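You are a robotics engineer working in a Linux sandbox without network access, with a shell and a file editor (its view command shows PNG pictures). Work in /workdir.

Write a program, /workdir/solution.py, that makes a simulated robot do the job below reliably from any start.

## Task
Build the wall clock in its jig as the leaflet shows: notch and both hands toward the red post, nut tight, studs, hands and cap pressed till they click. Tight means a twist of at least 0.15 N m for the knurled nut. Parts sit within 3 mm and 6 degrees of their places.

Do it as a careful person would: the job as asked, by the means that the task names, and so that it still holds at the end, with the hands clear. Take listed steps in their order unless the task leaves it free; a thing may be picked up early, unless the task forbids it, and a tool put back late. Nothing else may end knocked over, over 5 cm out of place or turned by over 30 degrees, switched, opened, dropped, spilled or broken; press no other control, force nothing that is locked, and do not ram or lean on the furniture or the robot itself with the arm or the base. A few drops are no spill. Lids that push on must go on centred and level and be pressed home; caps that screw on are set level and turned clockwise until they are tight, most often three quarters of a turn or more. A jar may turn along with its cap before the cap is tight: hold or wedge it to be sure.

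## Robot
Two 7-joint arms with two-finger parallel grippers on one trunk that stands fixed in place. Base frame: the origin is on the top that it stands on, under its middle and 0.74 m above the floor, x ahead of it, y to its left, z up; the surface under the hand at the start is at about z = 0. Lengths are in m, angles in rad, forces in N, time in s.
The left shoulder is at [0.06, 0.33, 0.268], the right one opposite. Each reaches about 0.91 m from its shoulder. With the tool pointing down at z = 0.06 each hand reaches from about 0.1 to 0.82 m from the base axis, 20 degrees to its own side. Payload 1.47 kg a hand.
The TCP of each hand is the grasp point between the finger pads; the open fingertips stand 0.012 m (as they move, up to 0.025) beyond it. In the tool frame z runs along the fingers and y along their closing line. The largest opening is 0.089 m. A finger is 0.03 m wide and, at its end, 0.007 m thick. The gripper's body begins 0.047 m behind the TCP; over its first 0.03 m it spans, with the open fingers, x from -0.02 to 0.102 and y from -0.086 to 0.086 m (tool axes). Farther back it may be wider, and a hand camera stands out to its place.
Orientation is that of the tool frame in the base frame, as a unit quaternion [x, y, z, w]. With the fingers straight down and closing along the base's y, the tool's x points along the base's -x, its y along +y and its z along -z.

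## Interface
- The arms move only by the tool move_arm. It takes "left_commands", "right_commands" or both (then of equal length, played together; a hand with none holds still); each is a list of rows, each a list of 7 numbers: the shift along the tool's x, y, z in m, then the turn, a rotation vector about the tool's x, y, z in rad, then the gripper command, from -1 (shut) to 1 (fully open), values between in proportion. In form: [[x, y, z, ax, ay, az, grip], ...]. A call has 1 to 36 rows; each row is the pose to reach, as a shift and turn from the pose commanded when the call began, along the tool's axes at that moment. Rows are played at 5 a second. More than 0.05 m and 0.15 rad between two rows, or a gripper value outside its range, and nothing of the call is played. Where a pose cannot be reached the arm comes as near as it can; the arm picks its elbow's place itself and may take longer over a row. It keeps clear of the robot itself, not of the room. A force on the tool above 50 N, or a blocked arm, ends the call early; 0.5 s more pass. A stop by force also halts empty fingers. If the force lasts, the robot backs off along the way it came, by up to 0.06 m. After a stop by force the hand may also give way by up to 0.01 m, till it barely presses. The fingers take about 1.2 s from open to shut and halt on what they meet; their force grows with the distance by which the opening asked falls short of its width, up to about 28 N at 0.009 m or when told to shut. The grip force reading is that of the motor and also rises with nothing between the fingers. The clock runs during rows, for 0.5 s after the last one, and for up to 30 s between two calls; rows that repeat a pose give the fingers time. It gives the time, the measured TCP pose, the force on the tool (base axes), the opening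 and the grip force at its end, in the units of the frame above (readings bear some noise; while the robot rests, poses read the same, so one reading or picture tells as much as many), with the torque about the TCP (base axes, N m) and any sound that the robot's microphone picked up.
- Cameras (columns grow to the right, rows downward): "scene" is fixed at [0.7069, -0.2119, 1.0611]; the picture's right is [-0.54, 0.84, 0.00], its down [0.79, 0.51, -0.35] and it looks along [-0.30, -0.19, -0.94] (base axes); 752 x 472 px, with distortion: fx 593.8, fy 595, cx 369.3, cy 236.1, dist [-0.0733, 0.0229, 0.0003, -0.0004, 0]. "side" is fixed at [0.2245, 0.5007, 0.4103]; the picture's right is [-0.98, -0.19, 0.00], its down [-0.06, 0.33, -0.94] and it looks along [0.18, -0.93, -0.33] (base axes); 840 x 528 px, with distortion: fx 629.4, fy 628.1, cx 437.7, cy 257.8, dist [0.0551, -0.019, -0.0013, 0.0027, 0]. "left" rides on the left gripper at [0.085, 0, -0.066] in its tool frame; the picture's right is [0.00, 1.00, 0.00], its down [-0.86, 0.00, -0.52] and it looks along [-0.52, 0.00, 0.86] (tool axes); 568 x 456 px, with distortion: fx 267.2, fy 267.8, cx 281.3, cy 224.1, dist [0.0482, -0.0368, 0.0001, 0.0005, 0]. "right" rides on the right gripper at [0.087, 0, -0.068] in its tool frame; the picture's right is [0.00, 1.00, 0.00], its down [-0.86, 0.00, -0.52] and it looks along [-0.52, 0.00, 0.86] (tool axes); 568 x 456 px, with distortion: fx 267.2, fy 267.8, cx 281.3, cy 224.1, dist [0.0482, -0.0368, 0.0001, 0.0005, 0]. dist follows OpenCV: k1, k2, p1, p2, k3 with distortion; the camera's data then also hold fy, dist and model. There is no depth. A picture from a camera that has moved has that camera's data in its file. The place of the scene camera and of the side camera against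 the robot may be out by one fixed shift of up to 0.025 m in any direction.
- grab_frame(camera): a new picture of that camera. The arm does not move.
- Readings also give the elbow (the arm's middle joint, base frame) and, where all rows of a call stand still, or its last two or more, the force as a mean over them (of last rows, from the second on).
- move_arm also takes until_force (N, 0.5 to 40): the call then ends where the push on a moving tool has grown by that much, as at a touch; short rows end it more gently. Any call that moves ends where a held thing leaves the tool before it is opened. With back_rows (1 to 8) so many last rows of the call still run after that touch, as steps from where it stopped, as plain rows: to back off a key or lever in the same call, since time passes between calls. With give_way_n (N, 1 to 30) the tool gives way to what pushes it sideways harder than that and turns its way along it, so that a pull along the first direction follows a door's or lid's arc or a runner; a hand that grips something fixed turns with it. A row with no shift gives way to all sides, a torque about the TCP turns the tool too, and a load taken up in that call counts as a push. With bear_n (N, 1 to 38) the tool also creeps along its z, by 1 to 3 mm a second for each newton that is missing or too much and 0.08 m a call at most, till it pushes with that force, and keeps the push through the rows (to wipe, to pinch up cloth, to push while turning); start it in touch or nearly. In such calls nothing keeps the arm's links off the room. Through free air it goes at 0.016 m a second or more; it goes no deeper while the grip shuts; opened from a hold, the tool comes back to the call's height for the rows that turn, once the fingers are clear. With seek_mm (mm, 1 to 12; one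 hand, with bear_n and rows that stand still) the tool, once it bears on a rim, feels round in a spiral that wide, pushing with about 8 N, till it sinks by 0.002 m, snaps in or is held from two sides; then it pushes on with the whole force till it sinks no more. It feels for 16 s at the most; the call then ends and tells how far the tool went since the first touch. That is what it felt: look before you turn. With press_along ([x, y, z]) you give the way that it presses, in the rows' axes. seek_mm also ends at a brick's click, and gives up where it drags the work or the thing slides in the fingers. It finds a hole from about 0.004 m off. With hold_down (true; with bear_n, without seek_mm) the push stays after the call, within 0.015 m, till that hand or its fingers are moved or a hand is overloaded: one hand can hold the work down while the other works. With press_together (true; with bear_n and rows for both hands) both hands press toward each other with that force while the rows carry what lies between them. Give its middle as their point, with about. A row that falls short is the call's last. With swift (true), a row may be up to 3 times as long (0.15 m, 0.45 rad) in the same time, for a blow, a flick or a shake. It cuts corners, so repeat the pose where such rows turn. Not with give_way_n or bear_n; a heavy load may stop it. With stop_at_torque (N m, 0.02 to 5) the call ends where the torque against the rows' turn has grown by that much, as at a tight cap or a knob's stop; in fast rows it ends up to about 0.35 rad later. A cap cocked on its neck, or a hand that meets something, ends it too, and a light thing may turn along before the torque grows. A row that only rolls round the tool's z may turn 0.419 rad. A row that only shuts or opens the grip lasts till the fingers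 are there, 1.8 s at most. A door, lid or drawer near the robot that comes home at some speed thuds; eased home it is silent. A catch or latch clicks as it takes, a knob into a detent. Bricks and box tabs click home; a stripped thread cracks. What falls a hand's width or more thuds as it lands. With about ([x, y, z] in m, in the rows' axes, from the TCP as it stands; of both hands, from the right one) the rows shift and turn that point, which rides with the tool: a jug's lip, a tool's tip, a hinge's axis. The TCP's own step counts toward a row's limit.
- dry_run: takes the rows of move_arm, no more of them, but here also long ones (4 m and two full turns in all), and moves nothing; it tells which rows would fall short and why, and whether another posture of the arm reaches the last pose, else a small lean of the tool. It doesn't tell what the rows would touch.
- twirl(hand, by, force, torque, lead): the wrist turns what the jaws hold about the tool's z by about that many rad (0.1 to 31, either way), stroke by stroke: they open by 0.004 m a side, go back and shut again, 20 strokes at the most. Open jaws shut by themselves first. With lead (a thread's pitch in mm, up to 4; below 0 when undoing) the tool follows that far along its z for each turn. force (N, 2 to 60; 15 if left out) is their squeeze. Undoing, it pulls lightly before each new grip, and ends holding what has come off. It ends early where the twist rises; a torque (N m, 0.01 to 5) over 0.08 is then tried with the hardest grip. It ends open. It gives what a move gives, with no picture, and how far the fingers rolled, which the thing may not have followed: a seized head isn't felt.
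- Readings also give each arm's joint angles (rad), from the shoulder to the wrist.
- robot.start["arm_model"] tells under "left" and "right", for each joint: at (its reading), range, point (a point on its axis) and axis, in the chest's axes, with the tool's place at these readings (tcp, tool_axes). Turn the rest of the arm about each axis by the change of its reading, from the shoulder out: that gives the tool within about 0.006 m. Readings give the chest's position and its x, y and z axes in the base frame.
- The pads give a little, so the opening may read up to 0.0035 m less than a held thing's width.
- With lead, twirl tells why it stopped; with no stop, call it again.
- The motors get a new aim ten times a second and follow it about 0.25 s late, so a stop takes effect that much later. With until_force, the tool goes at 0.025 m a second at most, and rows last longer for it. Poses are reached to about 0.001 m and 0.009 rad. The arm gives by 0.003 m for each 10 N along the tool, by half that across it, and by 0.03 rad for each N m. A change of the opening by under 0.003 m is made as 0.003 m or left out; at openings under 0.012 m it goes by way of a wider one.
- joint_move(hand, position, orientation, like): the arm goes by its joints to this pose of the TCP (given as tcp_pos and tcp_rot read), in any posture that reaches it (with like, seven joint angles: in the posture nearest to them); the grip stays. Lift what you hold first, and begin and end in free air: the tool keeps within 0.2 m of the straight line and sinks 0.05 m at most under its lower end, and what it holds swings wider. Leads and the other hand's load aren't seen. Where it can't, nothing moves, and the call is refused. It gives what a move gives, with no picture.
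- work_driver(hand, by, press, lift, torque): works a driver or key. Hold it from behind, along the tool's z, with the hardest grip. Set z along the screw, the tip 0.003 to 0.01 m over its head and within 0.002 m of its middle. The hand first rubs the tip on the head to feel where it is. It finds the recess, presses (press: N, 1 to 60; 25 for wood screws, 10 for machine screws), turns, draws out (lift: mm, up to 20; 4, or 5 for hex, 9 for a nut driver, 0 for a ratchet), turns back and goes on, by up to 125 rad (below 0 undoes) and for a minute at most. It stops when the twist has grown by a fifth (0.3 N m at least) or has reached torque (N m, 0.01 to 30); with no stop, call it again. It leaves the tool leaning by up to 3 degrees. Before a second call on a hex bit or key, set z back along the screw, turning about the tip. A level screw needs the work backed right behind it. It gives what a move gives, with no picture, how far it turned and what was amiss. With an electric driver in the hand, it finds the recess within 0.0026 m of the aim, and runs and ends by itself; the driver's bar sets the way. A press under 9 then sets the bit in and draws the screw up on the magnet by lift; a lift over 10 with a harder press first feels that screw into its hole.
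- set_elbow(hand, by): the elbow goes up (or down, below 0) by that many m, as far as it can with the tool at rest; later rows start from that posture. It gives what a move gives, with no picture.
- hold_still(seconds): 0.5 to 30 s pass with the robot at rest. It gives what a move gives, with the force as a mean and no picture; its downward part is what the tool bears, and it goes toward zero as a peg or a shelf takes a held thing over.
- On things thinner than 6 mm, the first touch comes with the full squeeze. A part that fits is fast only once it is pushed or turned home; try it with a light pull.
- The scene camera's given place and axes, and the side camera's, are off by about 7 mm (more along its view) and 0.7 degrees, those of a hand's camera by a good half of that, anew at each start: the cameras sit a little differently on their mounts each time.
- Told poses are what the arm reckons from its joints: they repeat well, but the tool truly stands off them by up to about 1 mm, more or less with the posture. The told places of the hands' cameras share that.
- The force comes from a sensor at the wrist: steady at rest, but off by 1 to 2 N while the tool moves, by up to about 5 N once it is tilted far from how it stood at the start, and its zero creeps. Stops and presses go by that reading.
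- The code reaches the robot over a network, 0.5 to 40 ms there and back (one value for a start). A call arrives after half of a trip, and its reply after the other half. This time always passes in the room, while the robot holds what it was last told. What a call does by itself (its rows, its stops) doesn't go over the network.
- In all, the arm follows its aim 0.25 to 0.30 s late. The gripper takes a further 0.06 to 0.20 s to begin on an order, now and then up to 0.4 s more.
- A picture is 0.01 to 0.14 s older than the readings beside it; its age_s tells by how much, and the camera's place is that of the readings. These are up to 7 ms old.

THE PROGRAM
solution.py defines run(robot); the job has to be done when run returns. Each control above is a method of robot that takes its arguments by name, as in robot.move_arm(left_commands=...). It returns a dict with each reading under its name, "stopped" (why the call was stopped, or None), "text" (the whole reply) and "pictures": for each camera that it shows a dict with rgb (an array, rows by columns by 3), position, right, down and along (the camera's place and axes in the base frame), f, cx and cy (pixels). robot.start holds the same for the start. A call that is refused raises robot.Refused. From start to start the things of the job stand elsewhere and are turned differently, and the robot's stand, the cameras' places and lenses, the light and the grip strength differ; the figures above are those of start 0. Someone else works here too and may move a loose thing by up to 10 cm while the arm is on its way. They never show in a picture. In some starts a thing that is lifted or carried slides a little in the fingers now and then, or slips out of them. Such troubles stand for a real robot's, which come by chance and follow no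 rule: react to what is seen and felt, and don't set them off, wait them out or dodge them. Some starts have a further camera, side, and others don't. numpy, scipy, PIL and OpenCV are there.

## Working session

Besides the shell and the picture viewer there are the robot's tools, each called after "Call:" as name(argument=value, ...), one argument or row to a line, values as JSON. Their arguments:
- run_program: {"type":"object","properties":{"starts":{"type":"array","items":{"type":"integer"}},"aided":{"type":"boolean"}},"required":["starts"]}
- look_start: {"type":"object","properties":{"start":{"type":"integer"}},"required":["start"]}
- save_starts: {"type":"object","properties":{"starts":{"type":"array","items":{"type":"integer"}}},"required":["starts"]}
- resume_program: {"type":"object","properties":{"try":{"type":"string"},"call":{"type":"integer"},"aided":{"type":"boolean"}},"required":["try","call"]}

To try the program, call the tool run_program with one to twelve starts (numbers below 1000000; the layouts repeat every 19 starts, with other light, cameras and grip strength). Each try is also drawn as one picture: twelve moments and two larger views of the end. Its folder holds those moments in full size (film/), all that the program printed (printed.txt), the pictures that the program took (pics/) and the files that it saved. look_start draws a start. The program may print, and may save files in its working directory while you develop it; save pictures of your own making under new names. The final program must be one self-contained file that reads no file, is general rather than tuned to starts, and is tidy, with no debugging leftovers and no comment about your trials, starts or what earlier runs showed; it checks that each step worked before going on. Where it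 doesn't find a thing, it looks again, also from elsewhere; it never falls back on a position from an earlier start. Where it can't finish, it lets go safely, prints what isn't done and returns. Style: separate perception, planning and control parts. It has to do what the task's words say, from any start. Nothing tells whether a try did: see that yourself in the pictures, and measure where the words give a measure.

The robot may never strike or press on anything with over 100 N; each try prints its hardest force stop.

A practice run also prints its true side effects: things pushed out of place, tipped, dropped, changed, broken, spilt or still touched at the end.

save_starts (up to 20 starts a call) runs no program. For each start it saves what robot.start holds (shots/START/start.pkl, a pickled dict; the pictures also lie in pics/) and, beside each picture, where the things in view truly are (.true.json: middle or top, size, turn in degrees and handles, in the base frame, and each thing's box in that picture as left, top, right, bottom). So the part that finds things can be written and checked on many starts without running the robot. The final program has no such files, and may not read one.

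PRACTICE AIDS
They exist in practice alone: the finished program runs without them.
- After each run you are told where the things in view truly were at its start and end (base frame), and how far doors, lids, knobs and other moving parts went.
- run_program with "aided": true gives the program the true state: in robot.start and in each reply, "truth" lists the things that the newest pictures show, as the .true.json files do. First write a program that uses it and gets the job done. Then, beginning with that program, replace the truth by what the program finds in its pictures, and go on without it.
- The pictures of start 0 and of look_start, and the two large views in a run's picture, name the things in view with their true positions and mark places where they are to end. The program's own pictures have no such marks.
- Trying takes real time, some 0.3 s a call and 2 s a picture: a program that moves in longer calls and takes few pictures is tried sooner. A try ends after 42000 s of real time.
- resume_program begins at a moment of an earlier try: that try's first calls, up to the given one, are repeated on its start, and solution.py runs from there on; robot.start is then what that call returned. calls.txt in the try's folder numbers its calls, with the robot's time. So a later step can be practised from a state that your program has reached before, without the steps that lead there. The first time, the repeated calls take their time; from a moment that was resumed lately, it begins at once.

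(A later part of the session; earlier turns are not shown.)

View /workdir/view/out.png

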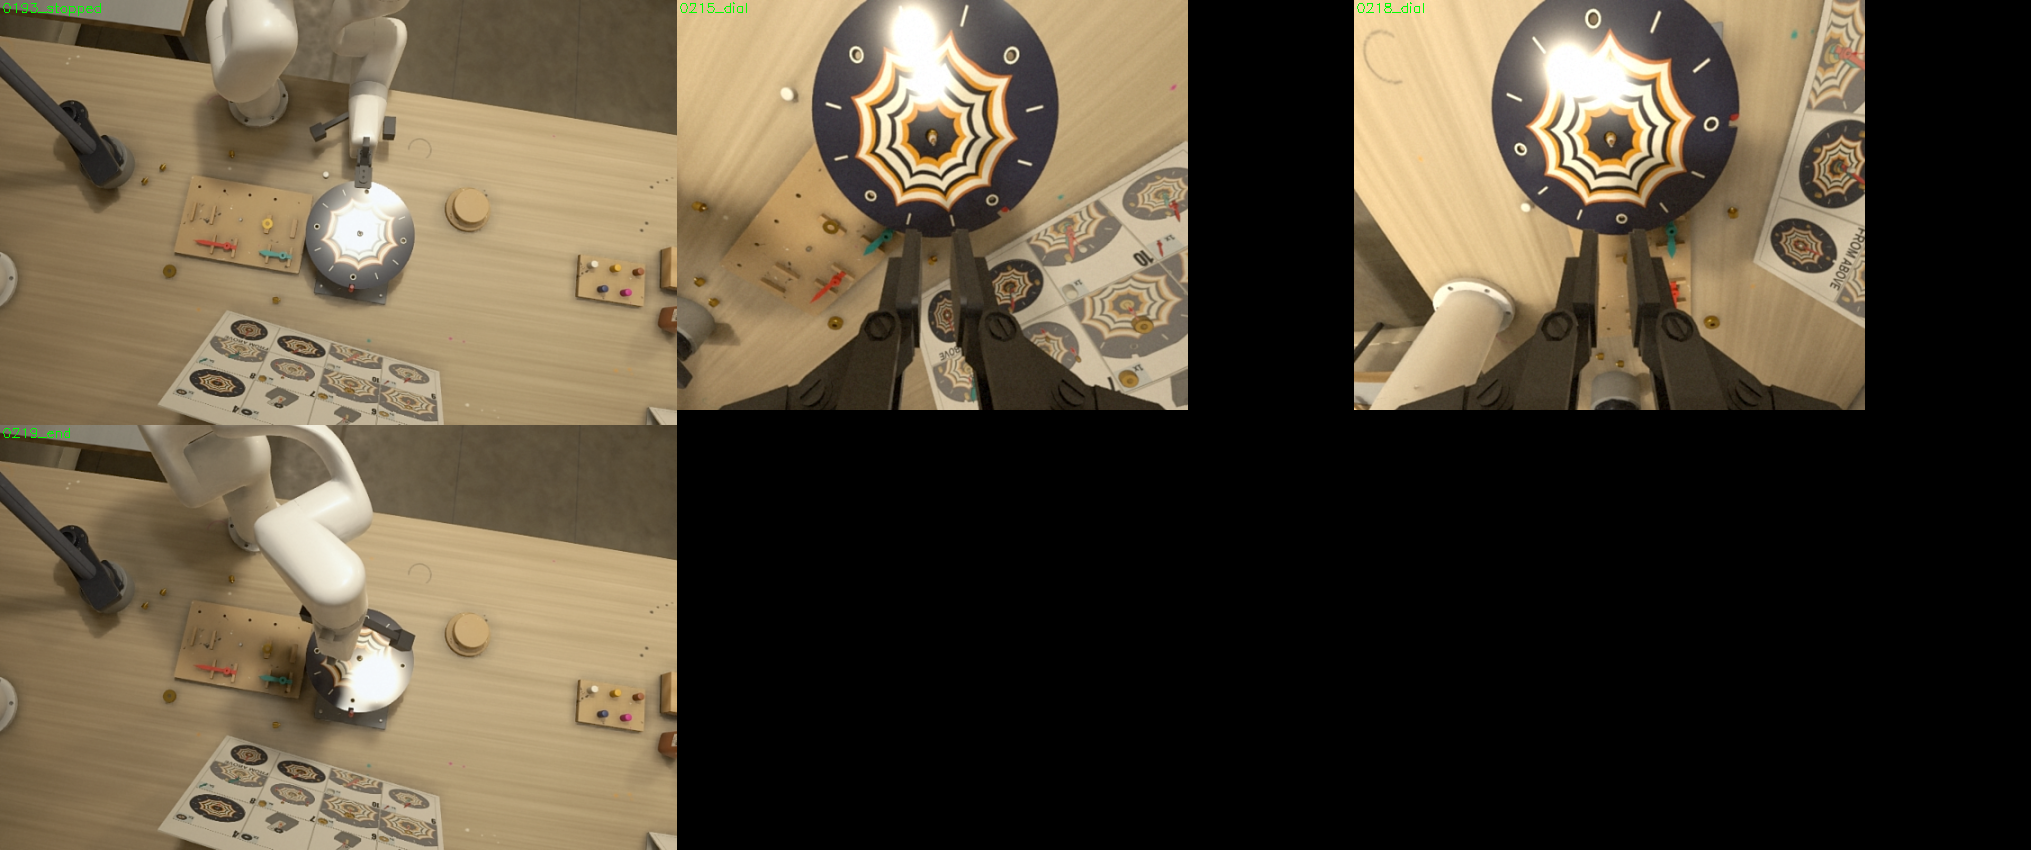

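```bash
cd /workdir && cat src/22_silhouettes.py src/24_search.py
```

```text
# ----------------------------------------------------------------------------------------------------------------------
# Fitting the silhouettes of the small loose parts
# ----------------------------------------------------------------------------------------------------------------------

MISMATCH_LIMIT = 0.2


def yellowness(image):
    """Near 1 on brass, about 0.35 on wood and near 0 on grey, whatever the shade."""
    return 1 - (image[..., 2] + 3) / (image[..., 1] * 0.6 + image[..., 0] * 0.4 + 6)


class Patch:
    """The pixels round a loose part in one view, with the share of each that looks like the part."""

    def __init__(self, view, body, centre, solids):
        self.view = view
        self.scale = scale = view.scale(centre) / (unit(centre - view.eye) @ view.pose[:3, 2]) ** 0.5
        reach = (body.reach + 0.006) * scale
        middle = np.round(view.project(centre))
        steps = np.arange(-int(reach), int(reach) + 1)
        pixels = middle + np.stack(np.meshgrid(steps, steps), -1).reshape(-1, 2)
        pixels = pixels[np.linalg.norm(pixels - middle, axis=1) < reach]
        front = view.eye + view.rays(pixels) * (np.linalg.norm(centre - view.eye) - body.reach)
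        self.pixels = pixels[view.sees(front, solids, 0.001, 0.001)]
        self.usable = len(self.pixels) > 0.5 * len(pixels)
        if not self.usable:
            return
        colours = sample(cv2.GaussianBlur(view.image, (0, 0), 0.5), self.pixels)
        distance = np.linalg.norm(self.pixels - middle, axis=1) / scale
        around, within = distance > body.reach + 0.002, distance < 0.8 * body.reach
        if around.sum() < 20 or within.sum() < 12:
            self.usable = False
            return
        value = yellowness(colours)
        ground = np.percentile(value[around], 70)
        self.contrast = np.percentile(value[within], 75) - ground
        self.share = np.clip((value - ground) / max(self.contrast, 0.1) * 1.3 - 0.15, 0, 1)
        glint = colours[:, 1] > 1.12 * np.percentile(colours[around, 1], 90)
        self.weights = np.where(glint & (self.share < 0.6), 0.05, 1.0)

    def depth_in(self, body, pose):
        """How far each pixel lies inside the body's silhouette; below 0 outside."""
        depth = np.full(len(self.pixels), -np.inf)
        for piece in body.pieces:
            hull = cv2.convexHull(self.view.project(place(pose, body.rings(piece))).astype("f"))[:, 0].astype(float)
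            inward = unit((np.roll(hull, -1, 0) - hull)[:, ::-1] * (-1, 1) + 1e-9)
            depth = np.maximum(depth, (self.pixels @ inward.T - (hull * inward).sum(1)).min(1))
        return depth

    def errors(self, body, pose, softness):
        return (0.5 + 0.5 * np.tanh(self.depth_in(body, pose) / softness) - self.share) * self.weights

    def mismatch(self, body, pose):
        """The pixels in and next to the silhouette that contradict it, as a share of its area."""
        depth = self.depth_in(body, pose)
        wrong = np.maximum(np.abs(self.errors(body, pose, 1.0)) - 0.25, 0) / 0.75
        area = (depth > 0).sum()
        return float(wrong[depth > -5].sum() / area) if area > 0.25 * (body.reach * self.scale) ** 2 else 1.0


def fit_body(patches, body, guess, spreads=(0.004, 0.004, 0.004, 0.4, 0.4), steps=(2.5, 1.5, 1.0, 1.0, 1.0)):
    """The pose near the guess at which a body's silhouette fits the patches, and the mismatch that is left.

    `spreads` tells how far it may shift along the base's axes and tilt about its own."""
    spreads, values = np.array(spreads, float), np.zeros(5)
    nudges = np.array([1e-4, 1e-4, 1e-4, 0.01, 0.01]) / spreads

    def pose_for(trial):
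        change = trial * spreads
        return shifted(guess @ turned(np.eye(4), body.middle, (*change[3:], 0)), change[:3])

    for softness in steps:
        def errors(trial):
            return np.concatenate([patch.errors(body, pose_for(trial), softness) for patch in patches]) / 0.6

        error = errors(values)
        slope = np.stack([(errors(values + nudge * axis) - error) / nudge for nudge, axis in zip(nudges, np.eye(5))], 1)
        values -= 1.3 * np.linalg.solve(slope.T @ slope + 1.3 * np.eye(5), slope.T @ error + values)
    pose = pose_for(values)
    return pose, float(np.mean([patch.mismatch(body, pose) for patch in patches]))


def axis_pose(body, middle, axis):
    """The pose that puts a body's middle at a point and its z along an axis."""
    axis = unit(axis)
    across = unit(np.cross(Z, axis)) if abs(axis[2]) < 0.9999 else Y
    return make_pose(middle, np.array([np.cross(across, axis), across, axis]).T) @ make_pose(-body.middle)


def rest_poses(body, centre, level, propped=False):
    """The ways in which a body can rest on a level, each with the freedom left to it. A stud may be propped on its pin."""
    turns = np.arange(12) * np.pi / 6
    standing, lying = (0.004, 0.004, 0.0007, 0.01, 0.01), (0.004, 0.004, 0.0007, 0.4, 0.01)
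    if propped:
        ways = [(heading(turn) + 0.81 * Z, lying) for turn in turns]
    elif body is STUD_BODY:
        ways = [(-Z, standing)] + [(heading(turn) - 0.035 * Z, lying) for turn in turns]
    else:
        ways = [(Z, standing)]
    for axis, freedom in ways:
        pose = axis_pose(body, centre, axis)
        yield shifted(pose, (level - body.underside(pose)) * Z), freedom


def locate_cap(views, centre, level, solids):
    """The cap's side lies in shade, so it is found by its bright top."""
    outline = Outline(0.0012).circle((0, 0), CAP.radius - 0.00045, CAP.height - 0.0005)
    guess = flat_pose(*centre[:2], 0, level)
    spreads = (0.004, 0.004, 0.0007, 1e-6, 1e-6, 1e-6)
    pose, support = fit_outline(views, outline, guess, solids, spreads, 9, lambda view: 2 * view.image[..., 2], (3, 2, 1.5))
    return pose, 0.4 * (1 - support)


def locate_body(views, body, centre, level, solids, before=None):
    """The pose of a loose part near a point on a level, and the mismatch that is left. `before` is its last known pose."""
    if body is CAP_BODY:
        return locate_cap(views, centre, level, solids)
    pose, _ = next(rest_poses(body, centre, level))
    for attempt in range(3):
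        patches = [Patch(view, body, place(pose, body.middle), solids) for view in views]
        patches = [patch for patch in patches if patch.usable]
        if not patches:
            return pose, 1.0
        if attempt < 2:
            pose, _ = fit_body(patches, body, pose, (0.004, 0.004, 0.003 if len(patches) > 1 else 1e-4, 0.01, 0.01), (4, 3, 2))
    _LOG['patches'] = patches  #DBG
    centre = place(pose, body.middle)

    def best(guesses):
        rough = sorted(((*fit_body(patches, body, *guess, (3.0, 2.0)), guess[1]) for guess in guesses), key=lambda fit: fit[1])
        return min((fit_body(patches, body, pose, freedom) for pose, _, freedom in rough[:3]), key=lambda fit: fit[1])

    pose, mismatch = best(rest_poses(body, centre, level))
    if body is STUD_BODY and len(patches) > 1:
        propped = best(rest_poses(body, centre, level, propped=True))
        _LOG['propped'] = (mismatch, propped[1])  #DBG
        if propped[1] < 0.82 * mismatch:
            pose, mismatch = propped
    if (mismatch > 0.06 or body is NUT_BODY) and len(patches) > 1:
        slants = (1.2,) if body is NUT_BODY else (-0.5, 0.5)
        leaning = [axis_pose(body, centre, heading(turn) + slant * Z) for turn in np.arange(8) * np.pi / 4 for slant in slants]
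        leaning = [shifted(pose, (level - body.underside(pose)) * Z) for pose in leaning] + ([] if before is None else [before])
        askew = best((pose, (0.004, 0.004, 0.004, 0.4, 0.4)) for pose in leaning)
        _LOG['askew'] = askew  #DBG
        if askew[1] < 0.6 * mismatch - 0.005:
            return askew
    return pose, mismatch


def relocate_item(views, item, solids):
    """The pose of a loose part in new views if it still lies about where it did, and the mismatch; None if unseen."""
    patches = [patch for patch in (Patch(view, item.body, item.centre, solids) for view in views) if patch.usable]
    if not patches:
        return None
    if item.body is CAP_BODY:
        return locate_cap([patch.view for patch in patches], item.centre, item.pose[2, 3], solids)
    lying = item.body is STUD_BODY and abs(item.axis[2]) < 0.9
    return fit_body(patches, item.body, item.pose, (0.001, 0.001, 0.0005, 0.1 if lying else 0.01, 0.01))


# ----------------------------------------------------------------------------------------------------------------------
# Searching the bench by colour
# ----------------------------------------------------------------------------------------------------------------------

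def colour_cues(view):
    """Maps from 0 to 1 that tell how a pixel differs from the wood of the bench, whatever the light's colour."""
    tone = np.log(cv2.GaussianBlur(view.image, (0, 0), 0.6) + 4)
    area = view.open_area(0.004) * (view.image.min(-1) < 250)
    rows, columns = np.mgrid[4:len(tone):6, 4:tone.shape[1]:6].reshape(2, -1)
    ground = view.on_level(np.c_[columns, rows], 0.0)
    colours = tone[rows, columns][(area[rows, columns] > 0) & (np.linalg.norm(ground - (0.35, 0, 0), axis=1) < 0.8)]
    colours = colours if len(colours) > 50 else tone[rows, columns]
    colours = colours[colours[:, 1] >= np.percentile(colours[:, 1], 35)]
    warmth = colours[:, 0] - colours[:, 2]
    steps = np.arange(0, 1.5, 0.01)
    votes = np.exp(-0.5 * ((warmth - steps[:, None]) / 0.035) ** 2).sum(1)
    commonest = steps[np.argmax(votes * np.exp(3 * np.minimum(steps - np.median(warmth), 0.15)))]
    nearest = np.argsort(np.abs(warmth - commonest))[:len(warmth) // 5 + 1]
    red, green, blue = np.moveaxis(tone - np.median(colours[nearest], 0), -1, 0)
    cues = {"grey": (blue - red - 0.05) / 0.22, "wood": np.minimum(1 - (blue - red - 0.05) / 0.22, 2 + green / 0.7),
            "dark": -(green + 0.2) / 0.8, "pale": np.minimum((blue - red - 0.03) / 0.1, 1.5 + green / 0.6),
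            "red": (red - green - 0.15) / 0.4, "teal": (green - red - 0.2) / 0.4}
    return {name: (np.clip(cue, 0, 1) * area).astype(np.float32) for name, cue in {**cues, "seen": 1}.items()}


def ring(radius, z, count=16):
    return [(*(radius * heading(angle))[:2], z) for angle in np.arange(count) * 2 * np.pi / count]


def lattice(xs, ys, z):
    return [(x, y, z) for x in xs for y in ys]


def on_slot(part, xs):
    return [(*place(flat_pose(*part.slot), (x, 0, 0))[:2], RIDGE_TOP + 0.002) for x in xs]


# What shows where on a thing: cue, points in the thing's frame, and how far off the cue may be.
JIG_MARKS = [("grey", lattice((-0.06, -0.02, 0.02, 0.06, 0.1), (-0.06, 0.06), 0.01) + lattice((-0.06, 0.1), (-0.025, 0.025), 0.01), 0),
             ("wood", lattice((-0.05, 0.02, 0.09), (-0.09, 0.09), 0.01) + lattice((-0.09, 0.135), (-0.05, 0.05), 0.01), 0),
             ("grey", lattice((-0.03, 0, 0.03), (-0.03, 0, 0.03), 0.06), 0),
             ("red", [(*RED_POST, z) for z in (0.03, 0.05, 0.07)], 0.006)]
FACE_MARKS = [("grey", ring(0.09, 0.046), 0), ("dark", ring(0.09, 0.046), 0), ("wood", ring(0.115, 0.046), 0),
              ("red", ring(0.058, 0.046), 0.008), ("pale", ring(0.04, 0.046), 0.008)]
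BOARD_MARKS = [("teal", on_slot(HOUR, (0, 0.015, 0.035)), 0.004), ("red", on_slot(MINUTE, (0, 0.02, 0.04, 0.055)), 0.004),
               ("grey", on_slot(HANGER, (0.012, 0.022, 0.032)), 0.004), ("dark", on_slot(RUBBER, (-0.007, 0.007)), 0.004),
               ("wood", lattice((-0.04, 0.02), (-0.09, -0.03, 0.03, 0.09), BOARD_TOP), 0)]
LEAFLET_MARKS = [("pale", lattice((0.012 * LEAFLET_SLOPE,), np.linspace(-0.2, 0.2, 9), 0.012), 0.004),
                 *[("pale", lattice((z * LEAFLET_SLOPE,), np.linspace(-0.2, 0.2, 7), z), 0.008) for z in (0.08, 0.16)],
                 ("wood", lattice((-0.015,), np.linspace(-0.2, 0.2, 9), 0.0), 0),
                 ("wood", lattice((0.02 * LEAFLET_SLOPE,), (-0.23, 0.23), 0.02), 0)]


def search(views, marks, low, high, yaws, frame=np.eye(4), cell=0.005, count=3):
    """The flat poses, within a rectangle of the frame, at which a thing's marks show best: (score, pose), best first."""
    pad = int(max(np.hypot(x, y) for _, points, _ in marks for x, y, _ in points) / cell) + 2
    xs, ys = (np.arange(start - pad * cell, end + pad * cell, cell) for start, end in zip(low, high))
    grid = place(frame, np.stack(np.meshgrid(xs, ys, [0.0], indexing="ij"), -1)[:, :, 0])
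    layers = {}
    for name, points, slack in marks:
        for z in {point[2] for point in points}:
            cue, seen = (sum(view.on_grid(key, grid + z * Z, cell) for view in views) for key in (name, "seen"))
            size = 2 * round(slack / cell) + 1
            layers[name, z, slack] = cv2.dilate(cue / np.maximum(seen, 1), np.ones((size, size), np.uint8))
    best = np.zeros((2, len(xs) - 2 * pad, len(ys) - 2 * pad))
    for yaw in yaws:
        score = 1.0
        for name, points, slack in marks:
            steps = np.round(place(flat_pose(0, 0, yaw), points)[:, :2] / cell).astype(int) + pad
            score = score * (0.1 + sum(layers[name, point[2], slack][i:i + best.shape[1], j:j + best.shape[2]]
                                       for point, (i, j) in zip(points, steps)) / len(points))
        better = score > best[0]
        best[0][better], best[1][better] = score[better], yaw
    found = []
    for _ in range(count):
        i, j = np.unravel_index(np.argmax(best[0]), best[0].shape)
        found.append((best[0, i, j] / 1.1 ** len(marks), frame @ flat_pose(xs[i + pad], ys[j + pad], best[1, i, j])))
        best[0, max(i - 8, 0):i + 9, max(j - 8, 0):j + 9] = 0
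    return found


def best_fit(views, outline, guesses, spreads, solids=()):
    """The guess that, once fitted, is borne out best, and the share of its edges that was found."""
    fits = [fit_outline(views, outline, guess, solids, spreads, reach=12, reaches=(6, 4, 2.5)) for guess in guesses]
    pose = max(fits, key=lambda fit: fit[1])[0]
    return fit_outline(views, outline, pose, solids, spreads)


def find_leaflet(views, jig, solids):
    guesses = search(views, LEAFLET_MARKS, (0.1, -0.3), (0.4, 0.3), np.radians(np.arange(-30, 31, 2)), jig, count=4)
    foot = Outline(0.006).line((0, -LEAFLET_HALF_WIDTH, 0.003), (0, LEAFLET_HALF_WIDTH, 0.003))
    pose, support = best_fit(views, foot, [pose for _, pose in guesses], (0.02, 1e-6, 1e-6, 1e-6, 1e-6, 0.1), solids)

    def edge_step(trial):
        """How much paler it is just inside the side edges than just outside."""
        points = place(trial, lattice((0,), (-1, 1), 0))[:, None] - trial[:3, 3]
        rise = place(trial, [(z * LEAFLET_SLOPE, 0, z) for z in np.arange(0.01, 0.08, 0.005)])
        inside, outside = (rise + points * (LEAFLET_HALF_WIDTH + offset) for offset in (-0.003, 0.005))
        return sum(np.sum((sample(view.cues["pale"], view.project(inside)) - sample(view.cues["pale"], view.project(outside)))
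                          * (sample(view.cues["seen"], view.project(outside)) > 0.9)) for view in views)

    return max((pose @ flat_pose(0, y) for y in np.arange(-0.15, 0.15, 0.003)), key=edge_step), support


def find_board(views, jig, low, high, solids):
    guesses = search(views, BOARD_MARKS, low, high, np.radians(np.arange(0, 360, 3)), jig, count=2)
    return best_fit(views, board_outline(), [pose for _, pose in guesses], (0.01, 0.01, 1e-6, 1e-6, 1e-6, 0.1), solids)


def find_face(views, jig, low, high, solids):
    guesses = [shifted(pose, (STAND_TOP + FACE_THICKNESS) * Z) for _, pose in search(views, FACE_MARKS, low, high, [0.0], jig)]
    disc, _ = best_fit(views, disc_outline(), guesses, (0.01, 0.01, 0.001, 1e-6, 1e-6, 1e-6), solids)
    return fit_face(views, turn_to_notch(views, disc, solids), solids)


def turn_to_notch(views, face, solids):
    """The pose of a face turned so that its x points to the notch."""
    turns = np.radians(np.arange(0, 360, 0.5))
    rim = np.stack([np.cos(turns), np.sin(turns), 0 * turns], 1)
    marks = np.zeros((2, len(turns)))
    for view in views:
        spots = [place(face, radius * rim) for radius in (0.0975, 0.08 - 0.0044, 0.08 + 0.0044, 0.08)]
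        seen = np.all(view.sees(spots, solids), 0)
        edge, inner, outer, hole = np.log(sample(view.image, view.project(spots))[..., 0] + 20)
        notch = ndimage.uniform_filter1d(edge, 7, mode="wrap")
        notch -= np.maximum(np.roll(notch, 12), np.roll(notch, -12))
        ringed = ndimage.uniform_filter1d(np.minimum(inner, outer) - hole, 5, mode="wrap")
        marks += seen * np.roll(seen, 12) * np.roll(seen, -12) * np.maximum([notch, ringed], 0)
    score = marks[0] + sum(np.roll(marks[1], quarter * len(turns) // 4) for quarter in range(4))
    return face @ flat_pose(0, 0, turns[np.argmax(score)])


def fit_face(views, guess, solids, spreads=(0.003, 0.003, 0.001, 0.003, 0.003, 0.03), reach=0):
    return fit_outline(views, face_outline(), guess, solids, spreads, reach)


def brass_cue(colours, seen, cell):
    """How much yellower a small spot is than its surroundings."""
    cue = cv2.GaussianBlur(yellowness(colours), (0, 0), 0.7)
    window = np.ones((round(0.034 / cell) | 1,) * 2, np.uint8)
    ground = cv2.dilate(np.where(seen, cv2.erode(np.where(seen, cue, 9), window), -9), window)
    return cv2.GaussianBlur(np.minimum(cue - np.maximum(ground, 0.3), 0.45) * seen, (0, 0), 0.003 / cell)


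def cap_cue(colours, seen, cell):
    """How much whiter a disc of the cap's size is than anything round it."""
    cue = np.log(colours[..., 2] + 10)
    radius = np.hypot(*np.mgrid[-6:7, -6:7]) * cell
    inside = cv2.erode(cue, (radius < 0.0035).astype(np.uint8))
    around = cv2.dilate(np.where(seen, cv2.blur(cue, (3, 3)), 0), (np.abs(radius - 0.011) < 0.0012).astype(np.uint8))
    return cv2.dilate(np.clip(inside - around, -0.05, 0.3), np.ones((2, 2), np.uint8))


def find_spots(views, grid, cue, solids):
    """The points of a square grid at which a cue stands out in the views that see them: (strength, point), best first."""
    cell = np.linalg.norm((grid[1, 0] - grid[0, 0])[:2])
    coarse = grid[1::3, 1::3]
    total, count = np.zeros((2, *grid.shape[:2]))
    for view in views:
        seen = view.sees(coarse, solids, 0.004, 0.002) & (np.linalg.norm(coarse - view.eye, axis=-1) < 0.5)
        seen = cv2.resize(seen.astype("f"), grid.shape[1::-1]) > 0.99
        weight = seen / np.linalg.norm(grid - view.eye, axis=-1) ** 2
        total += weight * cue(sample(view.image, view.project(grid)), seen, cell)
        count += weight
    strength = total / (count + 2)
    peaks = (strength == ndimage.maximum_filter(strength, round(0.02 / cell) | 1)) & (strength > 0.06)
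    return sorted(((strength[i, j], grid[i, j]) for i, j in zip(*np.nonzero(peaks))), key=lambda spot: -spot[0])


def find_items(views, grid, solids, wanted, known):
    """Those of the wanted bodies that the views show on the surface of the grid, apart from the known items."""
    wanted, found = list(wanted), []
    for cue, height, bodies in ((brass_cue, 0.006, (STUD_BODY, NUT_BODY)), (cap_cue, CAP.height, (CAP_BODY,))):
        if not any(body in wanted for body in bodies):
            continue
        for _, spot in find_spots(views, grid + height * Z, cue, solids)[:18]:
            if distance_to([item.ball for item in known + found], spot) < 0.004:
                continue
            nearest = sorted((view for view in views if view.sees(spot[None], solids, 0.006, 0.002)[0]),
                             key=lambda view: np.linalg.norm(view.eye - spot))[:3]
            fits = [(*locate_body(nearest, body, spot, spot[2] - height, solids), body) for body in bodies]
            pose, mismatch, body = min(fits, key=lambda fit: fit[1])
            item = Item(body, pose)
            if mismatch < MISMATCH_LIMIT and body in wanted and distance_to([item.ball for item in known + found], item.centre) > 0:
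                log('found', body.name, mm(item.centre), item.axis, mismatch)  #DBG
                found.append(item)
                wanted.remove(body)
                if not any(body in wanted for body in bodies):
                    break
    return found
```

```bash
cd /workdir && cat src/20_perception.py
```

```text
# ======================================================================================================================
# Perception
# ======================================================================================================================

class View:
    """A picture and the camera that took it. `mount` corrects the camera's told place; `tool` is the hand it rides on."""

    def __init__(self, picture, mount=np.eye(4), tool=None, opening=FULL_OPENING):
        self.image = np.asarray(picture["rgb"], np.float32)
        self.size = np.array(self.image.shape[1::-1])
        axes = np.array([picture["right"], picture["down"], picture["along"]], float).T
        self.told = make_pose(picture["position"], Rotation.from_matrix(axes).as_matrix())
        self.pose = self.told @ mount
        self.focal = np.array([picture["f"], picture.get("fy", picture["f"])], float)
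        self.centre = np.array([picture["cx"], picture["cy"]], float)
        self.distortion = np.array(picture.get("dist", np.zeros(5)), float)
        self.tool, self.opening = tool, opening

    @property
    def eye(self):
        return self.pose[:3, 3]

    def moved_to(self, tool):
        """The same hand camera with the tool elsewhere, to tell beforehand what it would see."""
        view = copy.copy(self)
        view.tool, view.pose = tool, tool @ inverse(self.tool) @ self.pose
        return view

    def remounted(self, mount):
        view = copy.copy(self)
        view.pose = self.told @ mount
        return view

    def project(self, points, pose=None):
        """Pixels of points in the base frame; those behind or far beside the camera land outside the picture."""
        pose = self.pose if pose is None else pose
        local = (np.asarray(points, float) - pose[:3, 3]) @ pose[:3, :3]
        depth = np.maximum(local[..., 2], np.hypot(local[..., 0], local[..., 1]) / 1.7 + 1e-9)
        x, y = local[..., 0] / depth, local[..., 1] / depth
        k1, k2, p1, p2, k3 = self.distortion
        square = x * x + y * y
        capped = np.minimum(square, 1.9)
        radial = 1 + capped * (k1 + capped * (k2 + capped * k3))
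        return np.stack([x * radial + 2 * p1 * x * y + p2 * (square + 2 * x * x),
                         y * radial + 2 * p2 * x * y + p1 * (square + 2 * y * y)], -1) * self.focal + self.centre

    def rays(self, pixels):
        pixels = np.asarray(pixels, float)
        flat = cv2.undistortPoints(((pixels - self.centre) / self.focal).reshape(-1, 1, 2), np.eye(3), self.distortion)
        return unit(np.c_[flat.reshape(-1, 2), np.ones(len(flat))] @ self.pose[:3, :3].T).reshape(*pixels.shape[:-1], 3)

    def on_level(self, pixels, height):
        rays = self.rays(pixels)
        return self.eye + rays * ((height - self.eye[2]) / np.minimum(rays[..., 2], -1e-6))[..., None]

    def scale(self, point):
        """Pixels per metre at a point."""
        return self.focal[0] / max((point - self.eye) @ self.pose[:3, 2], 0.02)

    @cached_property
    def cues(self):
        return colour_cues(self)

    def on_grid(self, cue, points, cell):
        """A colour cue at the points of a grid, averaged over cells of this size."""
        blur = 0.3 * cell * self.focal[0] / max(self.eye[2] * 1.2, 0.1)
        return sample(cv2.GaussianBlur(self.cues[cue], (0, 0), blur), self.project(points))

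    def open_area(self, margin=0.002):
        """1 where the gripper does not stand in the picture, else 0."""
        area = np.ones(self.image.shape[:2], np.float32)
        if self.tool is not None:
            balls = gripper_balls(self.opening)
            balls = balls[(balls[:, 2] > -0.08) & (balls[:, 0] < 0.03)]
            centres = place(self.tool, balls[:, :3])
            for centre, pixel, radius in zip(centres, self.project(centres), balls[:, 3]):
                cv2.circle(area, tuple(np.round(pixel).astype(int).tolist()),
                           int(1.1 * (radius + margin) * self.scale(centre)), 0, -1)
        return area

    def sees(self, points, solids, margin=0.002, growth=-0.0003):
        """Which points lie in the picture, with neither the gripper nor a solid in front."""
        points = np.asarray(points, float)
        return (sample(self.open_area(margin), self.project(points)) > 0.99) & ~hidden(solids, self.eye, points, growth)


def sample(image, pixels):
    """Interpolated values of an image at pixels of any shape; 0 outside."""
    flat = np.asarray(pixels, np.float32).reshape(-1, 2)
    padded = np.pad(flat, ((0, -len(flat) % 512), (0, 0))).reshape(-1, 512, 2) if len(flat) else np.zeros((1, 1, 2), "f")
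    values = cv2.remap(image, padded, None, cv2.INTER_LINEAR, borderMode=cv2.BORDER_CONSTANT)
    return values.reshape(-1, *image.shape[2:])[:len(flat)].reshape(*np.shape(pixels)[:-1], *image.shape[2:])


# ----------------------------------------------------------------------------------------------------------------------
# Fitting the edges of a known shape to pictures
# ----------------------------------------------------------------------------------------------------------------------

class Outline:
    """The edges of a shape, in the shape's own frame."""

    def __init__(self, spacing):
        self.spacing = spacing
        self.fixed, self.columns = [], []

    def line(self, start, end):
        start, end = np.array(start, float), np.array(end, float)
        count = max(2, int(np.linalg.norm(end - start) / self.spacing))
        shares = (np.arange(count)[:, None] + 0.5) / count
        self.fixed.append((start + shares * (end - start), np.tile(unit(end - start), (count, 1))))
        return self

    def polygon(self, corners, z):
        for start, end in zip(corners, [*corners[1:], corners[0]]):
            self.line((*start, z), (*end, z))
        return self

    def rectangle(self, low, high, z):
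        return self.polygon([(low[0], low[1]), (high[0], low[1]), (high[0], high[1]), (low[0], high[1])], z)

    def circle(self, centre, radius, z, start=0.0, end=2 * np.pi):
        count = max(int(radius * (end - start) / self.spacing), int(2.6 * (end - start)), 2)
        angles = start + (np.arange(count) + 0.5) / count * (end - start)
        cos, sin = np.cos(angles), np.sin(angles)
        self.fixed.append((np.c_[centre[0] + radius * cos, centre[1] + radius * sin, 0 * cos + z], np.c_[-sin, cos, 0 * cos]))
        return self

    def column(self, centre, radius, low, high):
        """The two sides of an upright cylinder, which depend on where it is seen from."""
        self.columns.append((np.array([*centre, 0.0]), radius, low, high))
        return self

    def seen_from(self, eye):
        """Points on the edges and their directions; every edge runs counter-clockwise round what it bounds."""
        parts = list(self.fixed)
        for centre, radius, low, high in self.columns:
            away = (eye - centre)[:2]
            if np.linalg.norm(away) > 2 * radius:
                count = max(3, int(2 * (high - low) / self.spacing))
                heights = low + (np.arange(count)[:, None] + 0.5) / count * (high - low)
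                for side in (-1, 1):
                    yaw = np.arctan2(away[1], away[0]) + side * np.arccos(radius / np.linalg.norm(away))
                    parts.append((centre + radius * heading(yaw) + heights * Z, np.tile(side * Z, (count, 1))))
        self.ids = np.concatenate([np.full(len(p[0]), i) for i, p in enumerate(parts)])  #DBG
        return np.concatenate([part[0] for part in parts]), np.concatenate([part[1] for part in parts])


class Edges:
    """The visible edge points of an outline in one view, and where the picture shows them."""

    def __init__(self, view, outline, pose, solids, image=None, margin=0.002):
        points, directions = outline.seen_from(place(inverse(pose), view.eye))
        seen = view.sees(place(pose, points), solids, margin)
        self.view, self.points, self.directions = view, points[seen], directions[seen]
        self.image = view.image if image is None else image
        self.found = self.normals = self.weights = None
        self.ids = outline.ids[seen]  #DBG

    def contrast(self, pixels, normals):
        """The step in colour across edges with these normals."""
        along = normals[..., ::-1] * (1, -1)
        step = sum(sample(self.image, pixels + 0.75 * normals + slide * along)
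                   - sample(self.image, pixels - 0.75 * normals + slide * along) for slide in (-1.0, 0.0, 1.0)) / 3
        inside = np.all((pixels > 2) & (pixels < self.view.size - 3), -1)
        return (np.maximum(step, 0) if self.image.ndim == 2 else np.linalg.norm(step, axis=-1)) * inside

    def projected(self, pose, camera=None):
        pixels = self.view.project(place(pose, self.points), camera)
        along = self.view.project(place(pose, self.points + 1e-4 * self.directions), camera) - pixels + 1e-9
        return pixels, unit(along[:, ::-1] * (1, -1))

    def best_shift(self, pose, reach):
        """The shift in the picture, of at most `reach` pixels, at which the edges match best, and that match."""
        pixels, normals = self.projected(pose)
        steps = np.arange(-reach, reach + 0.1, 1.0 if reach < 12 else 1.5)
        shifts = np.stack(np.meshgrid(steps, steps), -1).reshape(-1, 1, 2)
        every = slice(None, None, len(pixels) // 200 + 1)
        match = np.minimum(self.contrast(pixels[every] + shifts, normals[every]), 14).mean(1)
        return shifts[np.argmax(match), 0], match.max()

    def search(self, pose, reach, camera=None, shift=0.0):
        """Looks across each edge point, `reach` pixels either way, for the nearest clear edge."""
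        pixels, self.normals = self.projected(pose, camera)
        pixels = pixels + shift
        offsets = np.arange(-reach - 0.5, reach + 0.6, 0.5)
        strength = self.contrast(pixels[:, None] + offsets[:, None] * self.normals[:, None], self.normals[:, None])
        left, middle, right = strength[:, :-2], strength[:, 1:-1], strength[:, 2:]
        merit = np.sqrt(middle) * ((middle >= left) & (middle > right)) * np.exp(-0.5 * (offsets[1:-1] / reach) ** 2)
        rows, best = np.arange(len(pixels)), np.argmax(merit, 1)
        left, middle, right = left[rows, best], middle[rows, best], right[rows, best]
        fine = np.clip((right - left) / np.maximum(2 * middle - left - right, 1e-6) / 2, -0.5, 0.5)
        self.found = pixels + (offsets[1:-1][best] + 0.5 * fine)[:, None] * self.normals
        self.weights = np.clip((middle - 3) / 14, 0, 1) * (merit[rows, best] > 0)

    def errors(self, pose, camera=None):
        return ((self.view.project(place(pose, self.points), camera) - self.found) * self.normals).sum(1)

    def support(self, pose, camera=None, within=0.8):
        """The share of the edge points that the picture bears out."""
        return float(np.mean((np.abs(self.errors(pose, camera)) < within) & (self.weights > 0.2))) if len(self.points) else 0.0


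def refine(edge_sets, model, spreads, reaches=(4, 2.5, 1.5), shifts=None):
    """Finds the parameters for which `model` (parameters, index of the view -> pose, camera pose) fits the edges.

    `spreads` tells how far each parameter is likely to be from 0."""
    spreads = np.array(spreads, float)
    values = np.zeros(len(spreads))
    for stage, reach in enumerate(reaches):
        for index, edges in enumerate(edge_sets):
            pose, camera = model(values * spreads, index)
            edges.search(pose, reach, camera, shifts[index] if shifts and not stage else 0.0)
        weights = np.concatenate([edges.weights for edges in edge_sets])

        def errors(trial):
            return np.concatenate([edges.errors(*model(trial * spreads, index)) for index, edges in enumerate(edge_sets)])

        for iteration in range(5):
            error = errors(values)
            if iteration in (0, 2):
                slope = np.stack([errors(values + 1e-3 * step) - error for step in np.eye(len(values))], 1) / 1e-3
            tolerance = 0.3 * reach if stage or iteration or not shifts else 1e3
            trust = 2.0 * weights / (1 + (error / tolerance) ** 2)
            values -= np.linalg.solve(slope.T @ (slope * trust[:, None]) + np.eye(len(values)), slope.T @ (trust * error) + values)
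    return values * spreads


def fit_outline(views, outline, guess, solids=(), spreads=(0.004, 0.004, 0.001, 0.001, 0.001, 0.05), reach=0, filter=None,
                reaches=(4, 2.5, 1.5), margin=0.002):
    """The pose near the guess at which an outline fits the views, and the share of its edges that was found."""
    edge_sets = [Edges(view, outline, guess, solids, filter and filter(view), margin) for view in views]
    edge_sets = [edges for edges in edge_sets if len(edges.points) >= 8]
    if not edge_sets:
        return guess, 0.0
    shifts = [edges.best_shift(guess, reach)[0] for edges in edge_sets] if reach else None
    change = refine(edge_sets, lambda p, index: (guess @ make_pose(p[:3], p[3:]), None), spreads, reaches, shifts)
    pose = guess @ make_pose(change[:3], change[3:])
    _LOG['edges'] = (edge_sets, pose)  #DBG
    return pose, float(np.average([edges.support(pose) for edges in edge_sets], weights=[len(e.points) for e in edge_sets]))


def jig_outline():
    outline = Outline(0.004).rectangle(PLATE_LOW, PLATE_HIGH, PLATE_HIGH[2])
    for half in (HOUSING_HALF, POCKET_HALF):
        outline.rectangle((-half, -half), (half, half), HOUSING_TOP)
    for post in POSTS:
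        outline.circle(post, POST_RADIUS, POST_TOP).column(post, POST_RADIUS, 0.02, POST_TOP - 0.002)
    return outline.column(RED_POST, RED_POST_RADIUS, 0.015, RED_POST_TOP - 0.002)


def board_outline():
    outline = Outline(0.004).rectangle(np.negative(BOARD_HALF), BOARD_HALF, BOARD_TOP)
    for hole in BOARD_HOLES:
        outline.circle(hole, 0.0028, BOARD_TOP)
    for (x, y), half in RIDGES:
        for side, end in itertools.product((-1, 1), repeat=2):
            outline.line((x + end * 0.011, y + side * half, RIDGE_TOP), (x + end * 0.018, y + side * half, RIDGE_TOP))
    return outline


def disc_outline():
    return Outline(0.004).circle((0, 0), FACE_RADIUS, 0)


def face_outline():
    """The edges of the clock face; its frame lies in its top, with x toward the notch."""
    outline = Outline(0.004).circle((0, 0), FACE_RADIUS, 0, 0.07, 2 * np.pi - 0.07)
    outline.spacing = 0.0015
    for hole in STUD_HOLES:
        outline.circle(hole, 0.0056, 0).circle(hole, 0.0031, 0)
    corners = [(FACE_RADIUS, NOTCH_HALF_WIDTH, 0), (NOTCH_ROOT, NOTCH_HALF_WIDTH, 0),
               (NOTCH_ROOT, -NOTCH_HALF_WIDTH, 0), (FACE_RADIUS, -NOTCH_HALF_WIDTH, 0)]
    for start, end in zip(corners, corners[1:]):
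        outline.line(start, end)
    return outline


def part_outline(part):
    outline = Outline(0.0012)
    if part is not CAP:
        outline.circle((0, 0), part.hole, part.height)
    if part is not HANGER:
        outline.circle((0, 0), part.radius, part.height)
    for (start, end), side in itertools.product(zip(part.blade, part.blade[1:]), (-1, 1)):
        start, end = (np.array([x, side * y, 0.0018]) for x, y in (start, end))
        if part is HANGER:
            if start[1] == end[1]:
                outline.line(start, end)
        elif start[0] > 0:
            outline.line(start + max(0.009 - start[0], 0) * unit(end - start), end)
    if part is HANGER:
        outline.circle((0.042, 0), 0.0033, part.height)
        for x in (part.blade[0][0], part.blade[-1][0]):
            outline.line((x, -0.004, part.height), (x, 0.004, part.height))
    return outline


def locate_shaft(views, guess, stack, solids):
    """The shaft's foot, from the steps that stand out above the parts stacked on it, and the share of edges found."""
    outline, steps, low = Outline(0.0008), [], stack
    for radius, top in SHAFT_STEPS:
        if top > low + 0.002:
            outline.column((0, 0), radius, max(low, top - 0.012) + 0.0007, top - 0.0007).circle((0, 0), radius, top)
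            steps.append(Column(guess[:2, 3], radius, low, top))
            low = top
    return fit_outline(views, outline, guess, [*solids, *steps], (0.0015, 0.0015, 0.0007, 1e-6, 1e-6, 1e-6), 4, reaches=(2.5, 1.5, 1.5))


def best_turn(views, outline, pose, turns, reach, solids=lambda pose: ()):
    """The pose, turned about its z by one of the angles, at which an outline matches best within `reach` pixels."""
    def match(trial):
        edge_sets = [Edges(view, outline, trial, solids(trial), margin=0.008) for view in views]
        return sum(edges.best_shift(trial, reach)[1] for edges in edge_sets if len(edges.points) >= 8)

    return max((pose @ flat_pose(0, 0, turn) for turn in turns), key=match)


def calibrate(views, jig, reaches=(27, 9, 0)):
    """The hand camera's correction and the jig's pose, from views of the jig with the wrist turned in various ways."""
    mount = inverse(views[0].told) @ views[0].pose
    for reach in reaches:
        edge_sets = [Edges(view, jig_outline(), jig, jig_solids(jig), margin=0.008 if reach else 0.003) for view in views]
        edge_sets = [edges for edges in edge_sets if len(edges.points) >= 60]
        if len(edge_sets) < 3:
            return mount, jig, 0.0
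        shifts = [edges.best_shift(jig, reach)[0] for edges in edge_sets] if reach else None

        def model(p, index):
            camera = edge_sets[index].view.told @ mount @ make_pose(p[:3], p[3:6])
            return jig @ flat_pose(*p[6:9]), shifted(camera, p[9 + 3 * index:12 + 3 * index])

        spreads = [0.006] * 3 + [0.008] * 3 + [0.01, 0.01, 0.05] + [0.0002] * 3 * len(edge_sets)
        change = refine(edge_sets, model, spreads, (6, 4, 3) if reach else (3, 2, 1.5), shifts)
        support = np.mean([edges.support(*model(change, index)) for index, edges in enumerate(edge_sets)])
        _LOG['calib'] = (edge_sets, [model(change, i) for i in range(len(edge_sets))], change)  #DBG
        mount, jig = mount @ make_pose(change[:3], change[3:6]), jig @ flat_pose(*change[6:9])
        for view in views:
            view.pose = view.told @ mount
    return mount, jig, support
```

```bash
cd /workdir && for r in runs/03[0-5]_start*; do grep -E "held face|insert clock face" $r/log.txt | sed -E 's/^\[[^]]*\] *//; s/ at \[.*//; s/([0-9]\.[0-9]{2})[0-9]+/\1/g; s/insert clock face offset//; s/ +/ /g' | tr '\n' '|'; echo " $r"; done 2>/dev/null | grep held
```

```text
held face [-0.17 -0.41 -0. ] 0.23 0.96| [ 0.07 -0.07] -0.11 stop 65.22 False| runs/030_start17
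held face [0.09 0.45 0. ] 0.78 0.63| [-0.42 -0.08] 0.09 stop 66.14 True| runs/030_start3
held face [ 0.55 -0.3 -0. ] -0.00 0.93| [ 0.1 -0.13] -0.08 stop 65.3 True| runs/031_start17
held face [ 0.69 -0.71 0. ] 0.73 0.61| [ 0.3 -0.07] -0.03 stop 66.54 True| runs/031_start3
held face [-0.29 0.24 -0. ] 0.22 0.97| [-0.16 -0.17] 0.1 stop 66.37 True| runs/032_start15
held face [ 0.82 -0.02 -0. ] -0.35 0.90| [-0.22 0.05] -0.08 stop 65.3 True| runs/032_start2
held face [ 0.47 0.39 -0. ] -0.10 0.89| [-0.34 0.09] -0.15 stop 65.33 True| runs/034_start19
held face [ 0.44 -1.07 -0. ] 0.24 0.81| [-0.13 -0.05] 0.08 stop 65.63 True| runs/034_start20
held face [ 2.56 -0.82 0. ] -0.12 0.85| [ 0.06 -0.11] -0.06 stop 85.04 True| [-0.5 0.88] -0.06 stop 85.34 True| [-0.9 -0.24] 0.02 stop 85.45 True| [0.62 0.04] -0.06 stop 65.73 True| runs/034_start23
held face [0. 0. 0.] -2.93e-15 0.0| [-0.1 0.12] -0.05 stop 65.8 True| runs/035_start24
held face [-0.09 0.6 -0. ] 0.11 0.90| [0.07 0.08] -0.06 stop 66.23 True| runs/035_start25
held face [ 0.45 -0.78 0. ] -0.57 0.91| [ 0.38 -0.15] -0.05 stop 80.16 True| [-0.05 0.46] 0.46 stop 79.84 True| [ 0.25 -0.35] -0.56 stop 76.28 True| runs/035_start26
held face [10.38 2.82 0. ] -1.44 0.38| [0.25 0.09] -0.17 stop 68.78 True| runs/035_start27
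held face [ 0.41 -0.16 -0. ] 0.06 0.93| [-0.09 -0.04] -0.01 stop 65.72 True| runs/035_start28
held face [ 0.74 1.26 -0. ] 0.11 0.85| [0.03 0.16] 0.01 stop 72.24 True| runs/035_start29
```

```bash
cd /workdir && for r in runs/029_start* runs/03*_start*; do grep -E -B4 "RAISED.*(slipped|stay)" $r/log.txt | grep -vE "TRUTH|POSTURE" | sed -E 's/ +/ /g' | cut -c1-150 | sed "s|^|${r#runs/} |"; grep -A8 DROPPED $r/log.txt | grep -E "DROPPED|TRUTH" | sed -E 's/ +/ /g' | cut -c1-150; done 2>/dev/null | head -80; for r in runs/029_start* runs/03*_start*; do echo -n "${r#runs/}:$(grep -c '  held \[' $r/log.txt) "; done
```

```text
[1116 1622 1205] DROPPED stud at [-221.3 -64.71 48.25]
[1124 1631 1210] TRUTH hour stud minus expected: tool [-16.1 -15.2 42.8] jig [ -4.1 -18.6 -44.2] yaw -136 tilt 50 0 [-0.004, 0.017]
[209 295 256] DROPPED rubber washer at [ -5.72 -160.39 57.82]
[217 305 262] TRUTH rubber washer minus expected: tool [16.2 -4.7 45.4] jig [ -0.4 -21.6 -43.3] yaw 133 tilt 180 0 [0.014, 0.017]
[659 1340 1469] DROPPED stud at [-173.74 -18.76 294.68]
[668 1351 1475] TRUTH hour stud not shown
035_start29 [845 1234 1884] move_arm p [ 578. -653.9 62.2] F [ 0.1 0.4 -0.1] w 12.8 
035_start29 [846 1234 1885] move_arm p [ 578.1 -654.9 85.6] F [-0.1 0.4 -0.4] w 12.8 
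035_start29 [847 1236 1887] joint_move p [ 522.8 -499. 145.8] OFF [ 7.66 -92.52 7.45] 0.094 F [1.4 2.2 1.5] w 0.0 stopped (right hand): the held thing left the to
035_start29 [847 1236 1887] RAISED the cap slipped out of the fingers
035_start29 --
035_start29 [996 1421 2043] move_arm p [ 673.6 -696.3 62.2] F [ 0.1 1.1 -0.6] w 14.4 
035_start29 [997 1422 2044] move_arm p [ 673.6 -697.4 85.3] F [ 0.2 0.6 -0.2] w 14.4 
035_start29 [998 1424 2047] joint_move p [ 620. -566.6 156.4] F [-0.1 0.7 -0.1] w 11.2 
035_start29 [999 1425 2050] joint_move p [ 462.7 -427.6 151.9] F [ 0.2 0.6 -0.3] w 11.2 
035_start29 [999 1425 2050] RAISED the cap slipped out of the fingers
[848 1237 1888] DROPPED cap at [ 8.09 91.85 119.56]
[1000 1426 2051] DROPPED cap at [ 0.93 -1.28 127.27]
[1002 1430 2056] TRUTH white cap minus expected: tool [ 40.9 -340.2 126.1] jig [ 40.8 339.9 -126.8] yaw -90 tilt 88 0 [-0.003, 0.015]
029_start15:18 029_start17:10 029_start2:6 029_start3:13 029_start5:17 029_start7:5 030_start17:5 030_start3:5 031_start17:16 031_start3:17 032_start15:19 032_start2:18 033_start2:0 034_start19:16 034_start20:19 034_start23:18 034_start25:4 035_start24:17 035_start25:15 035_start26:3 035_start27:15 035_start28:19 035_start29:21 
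```

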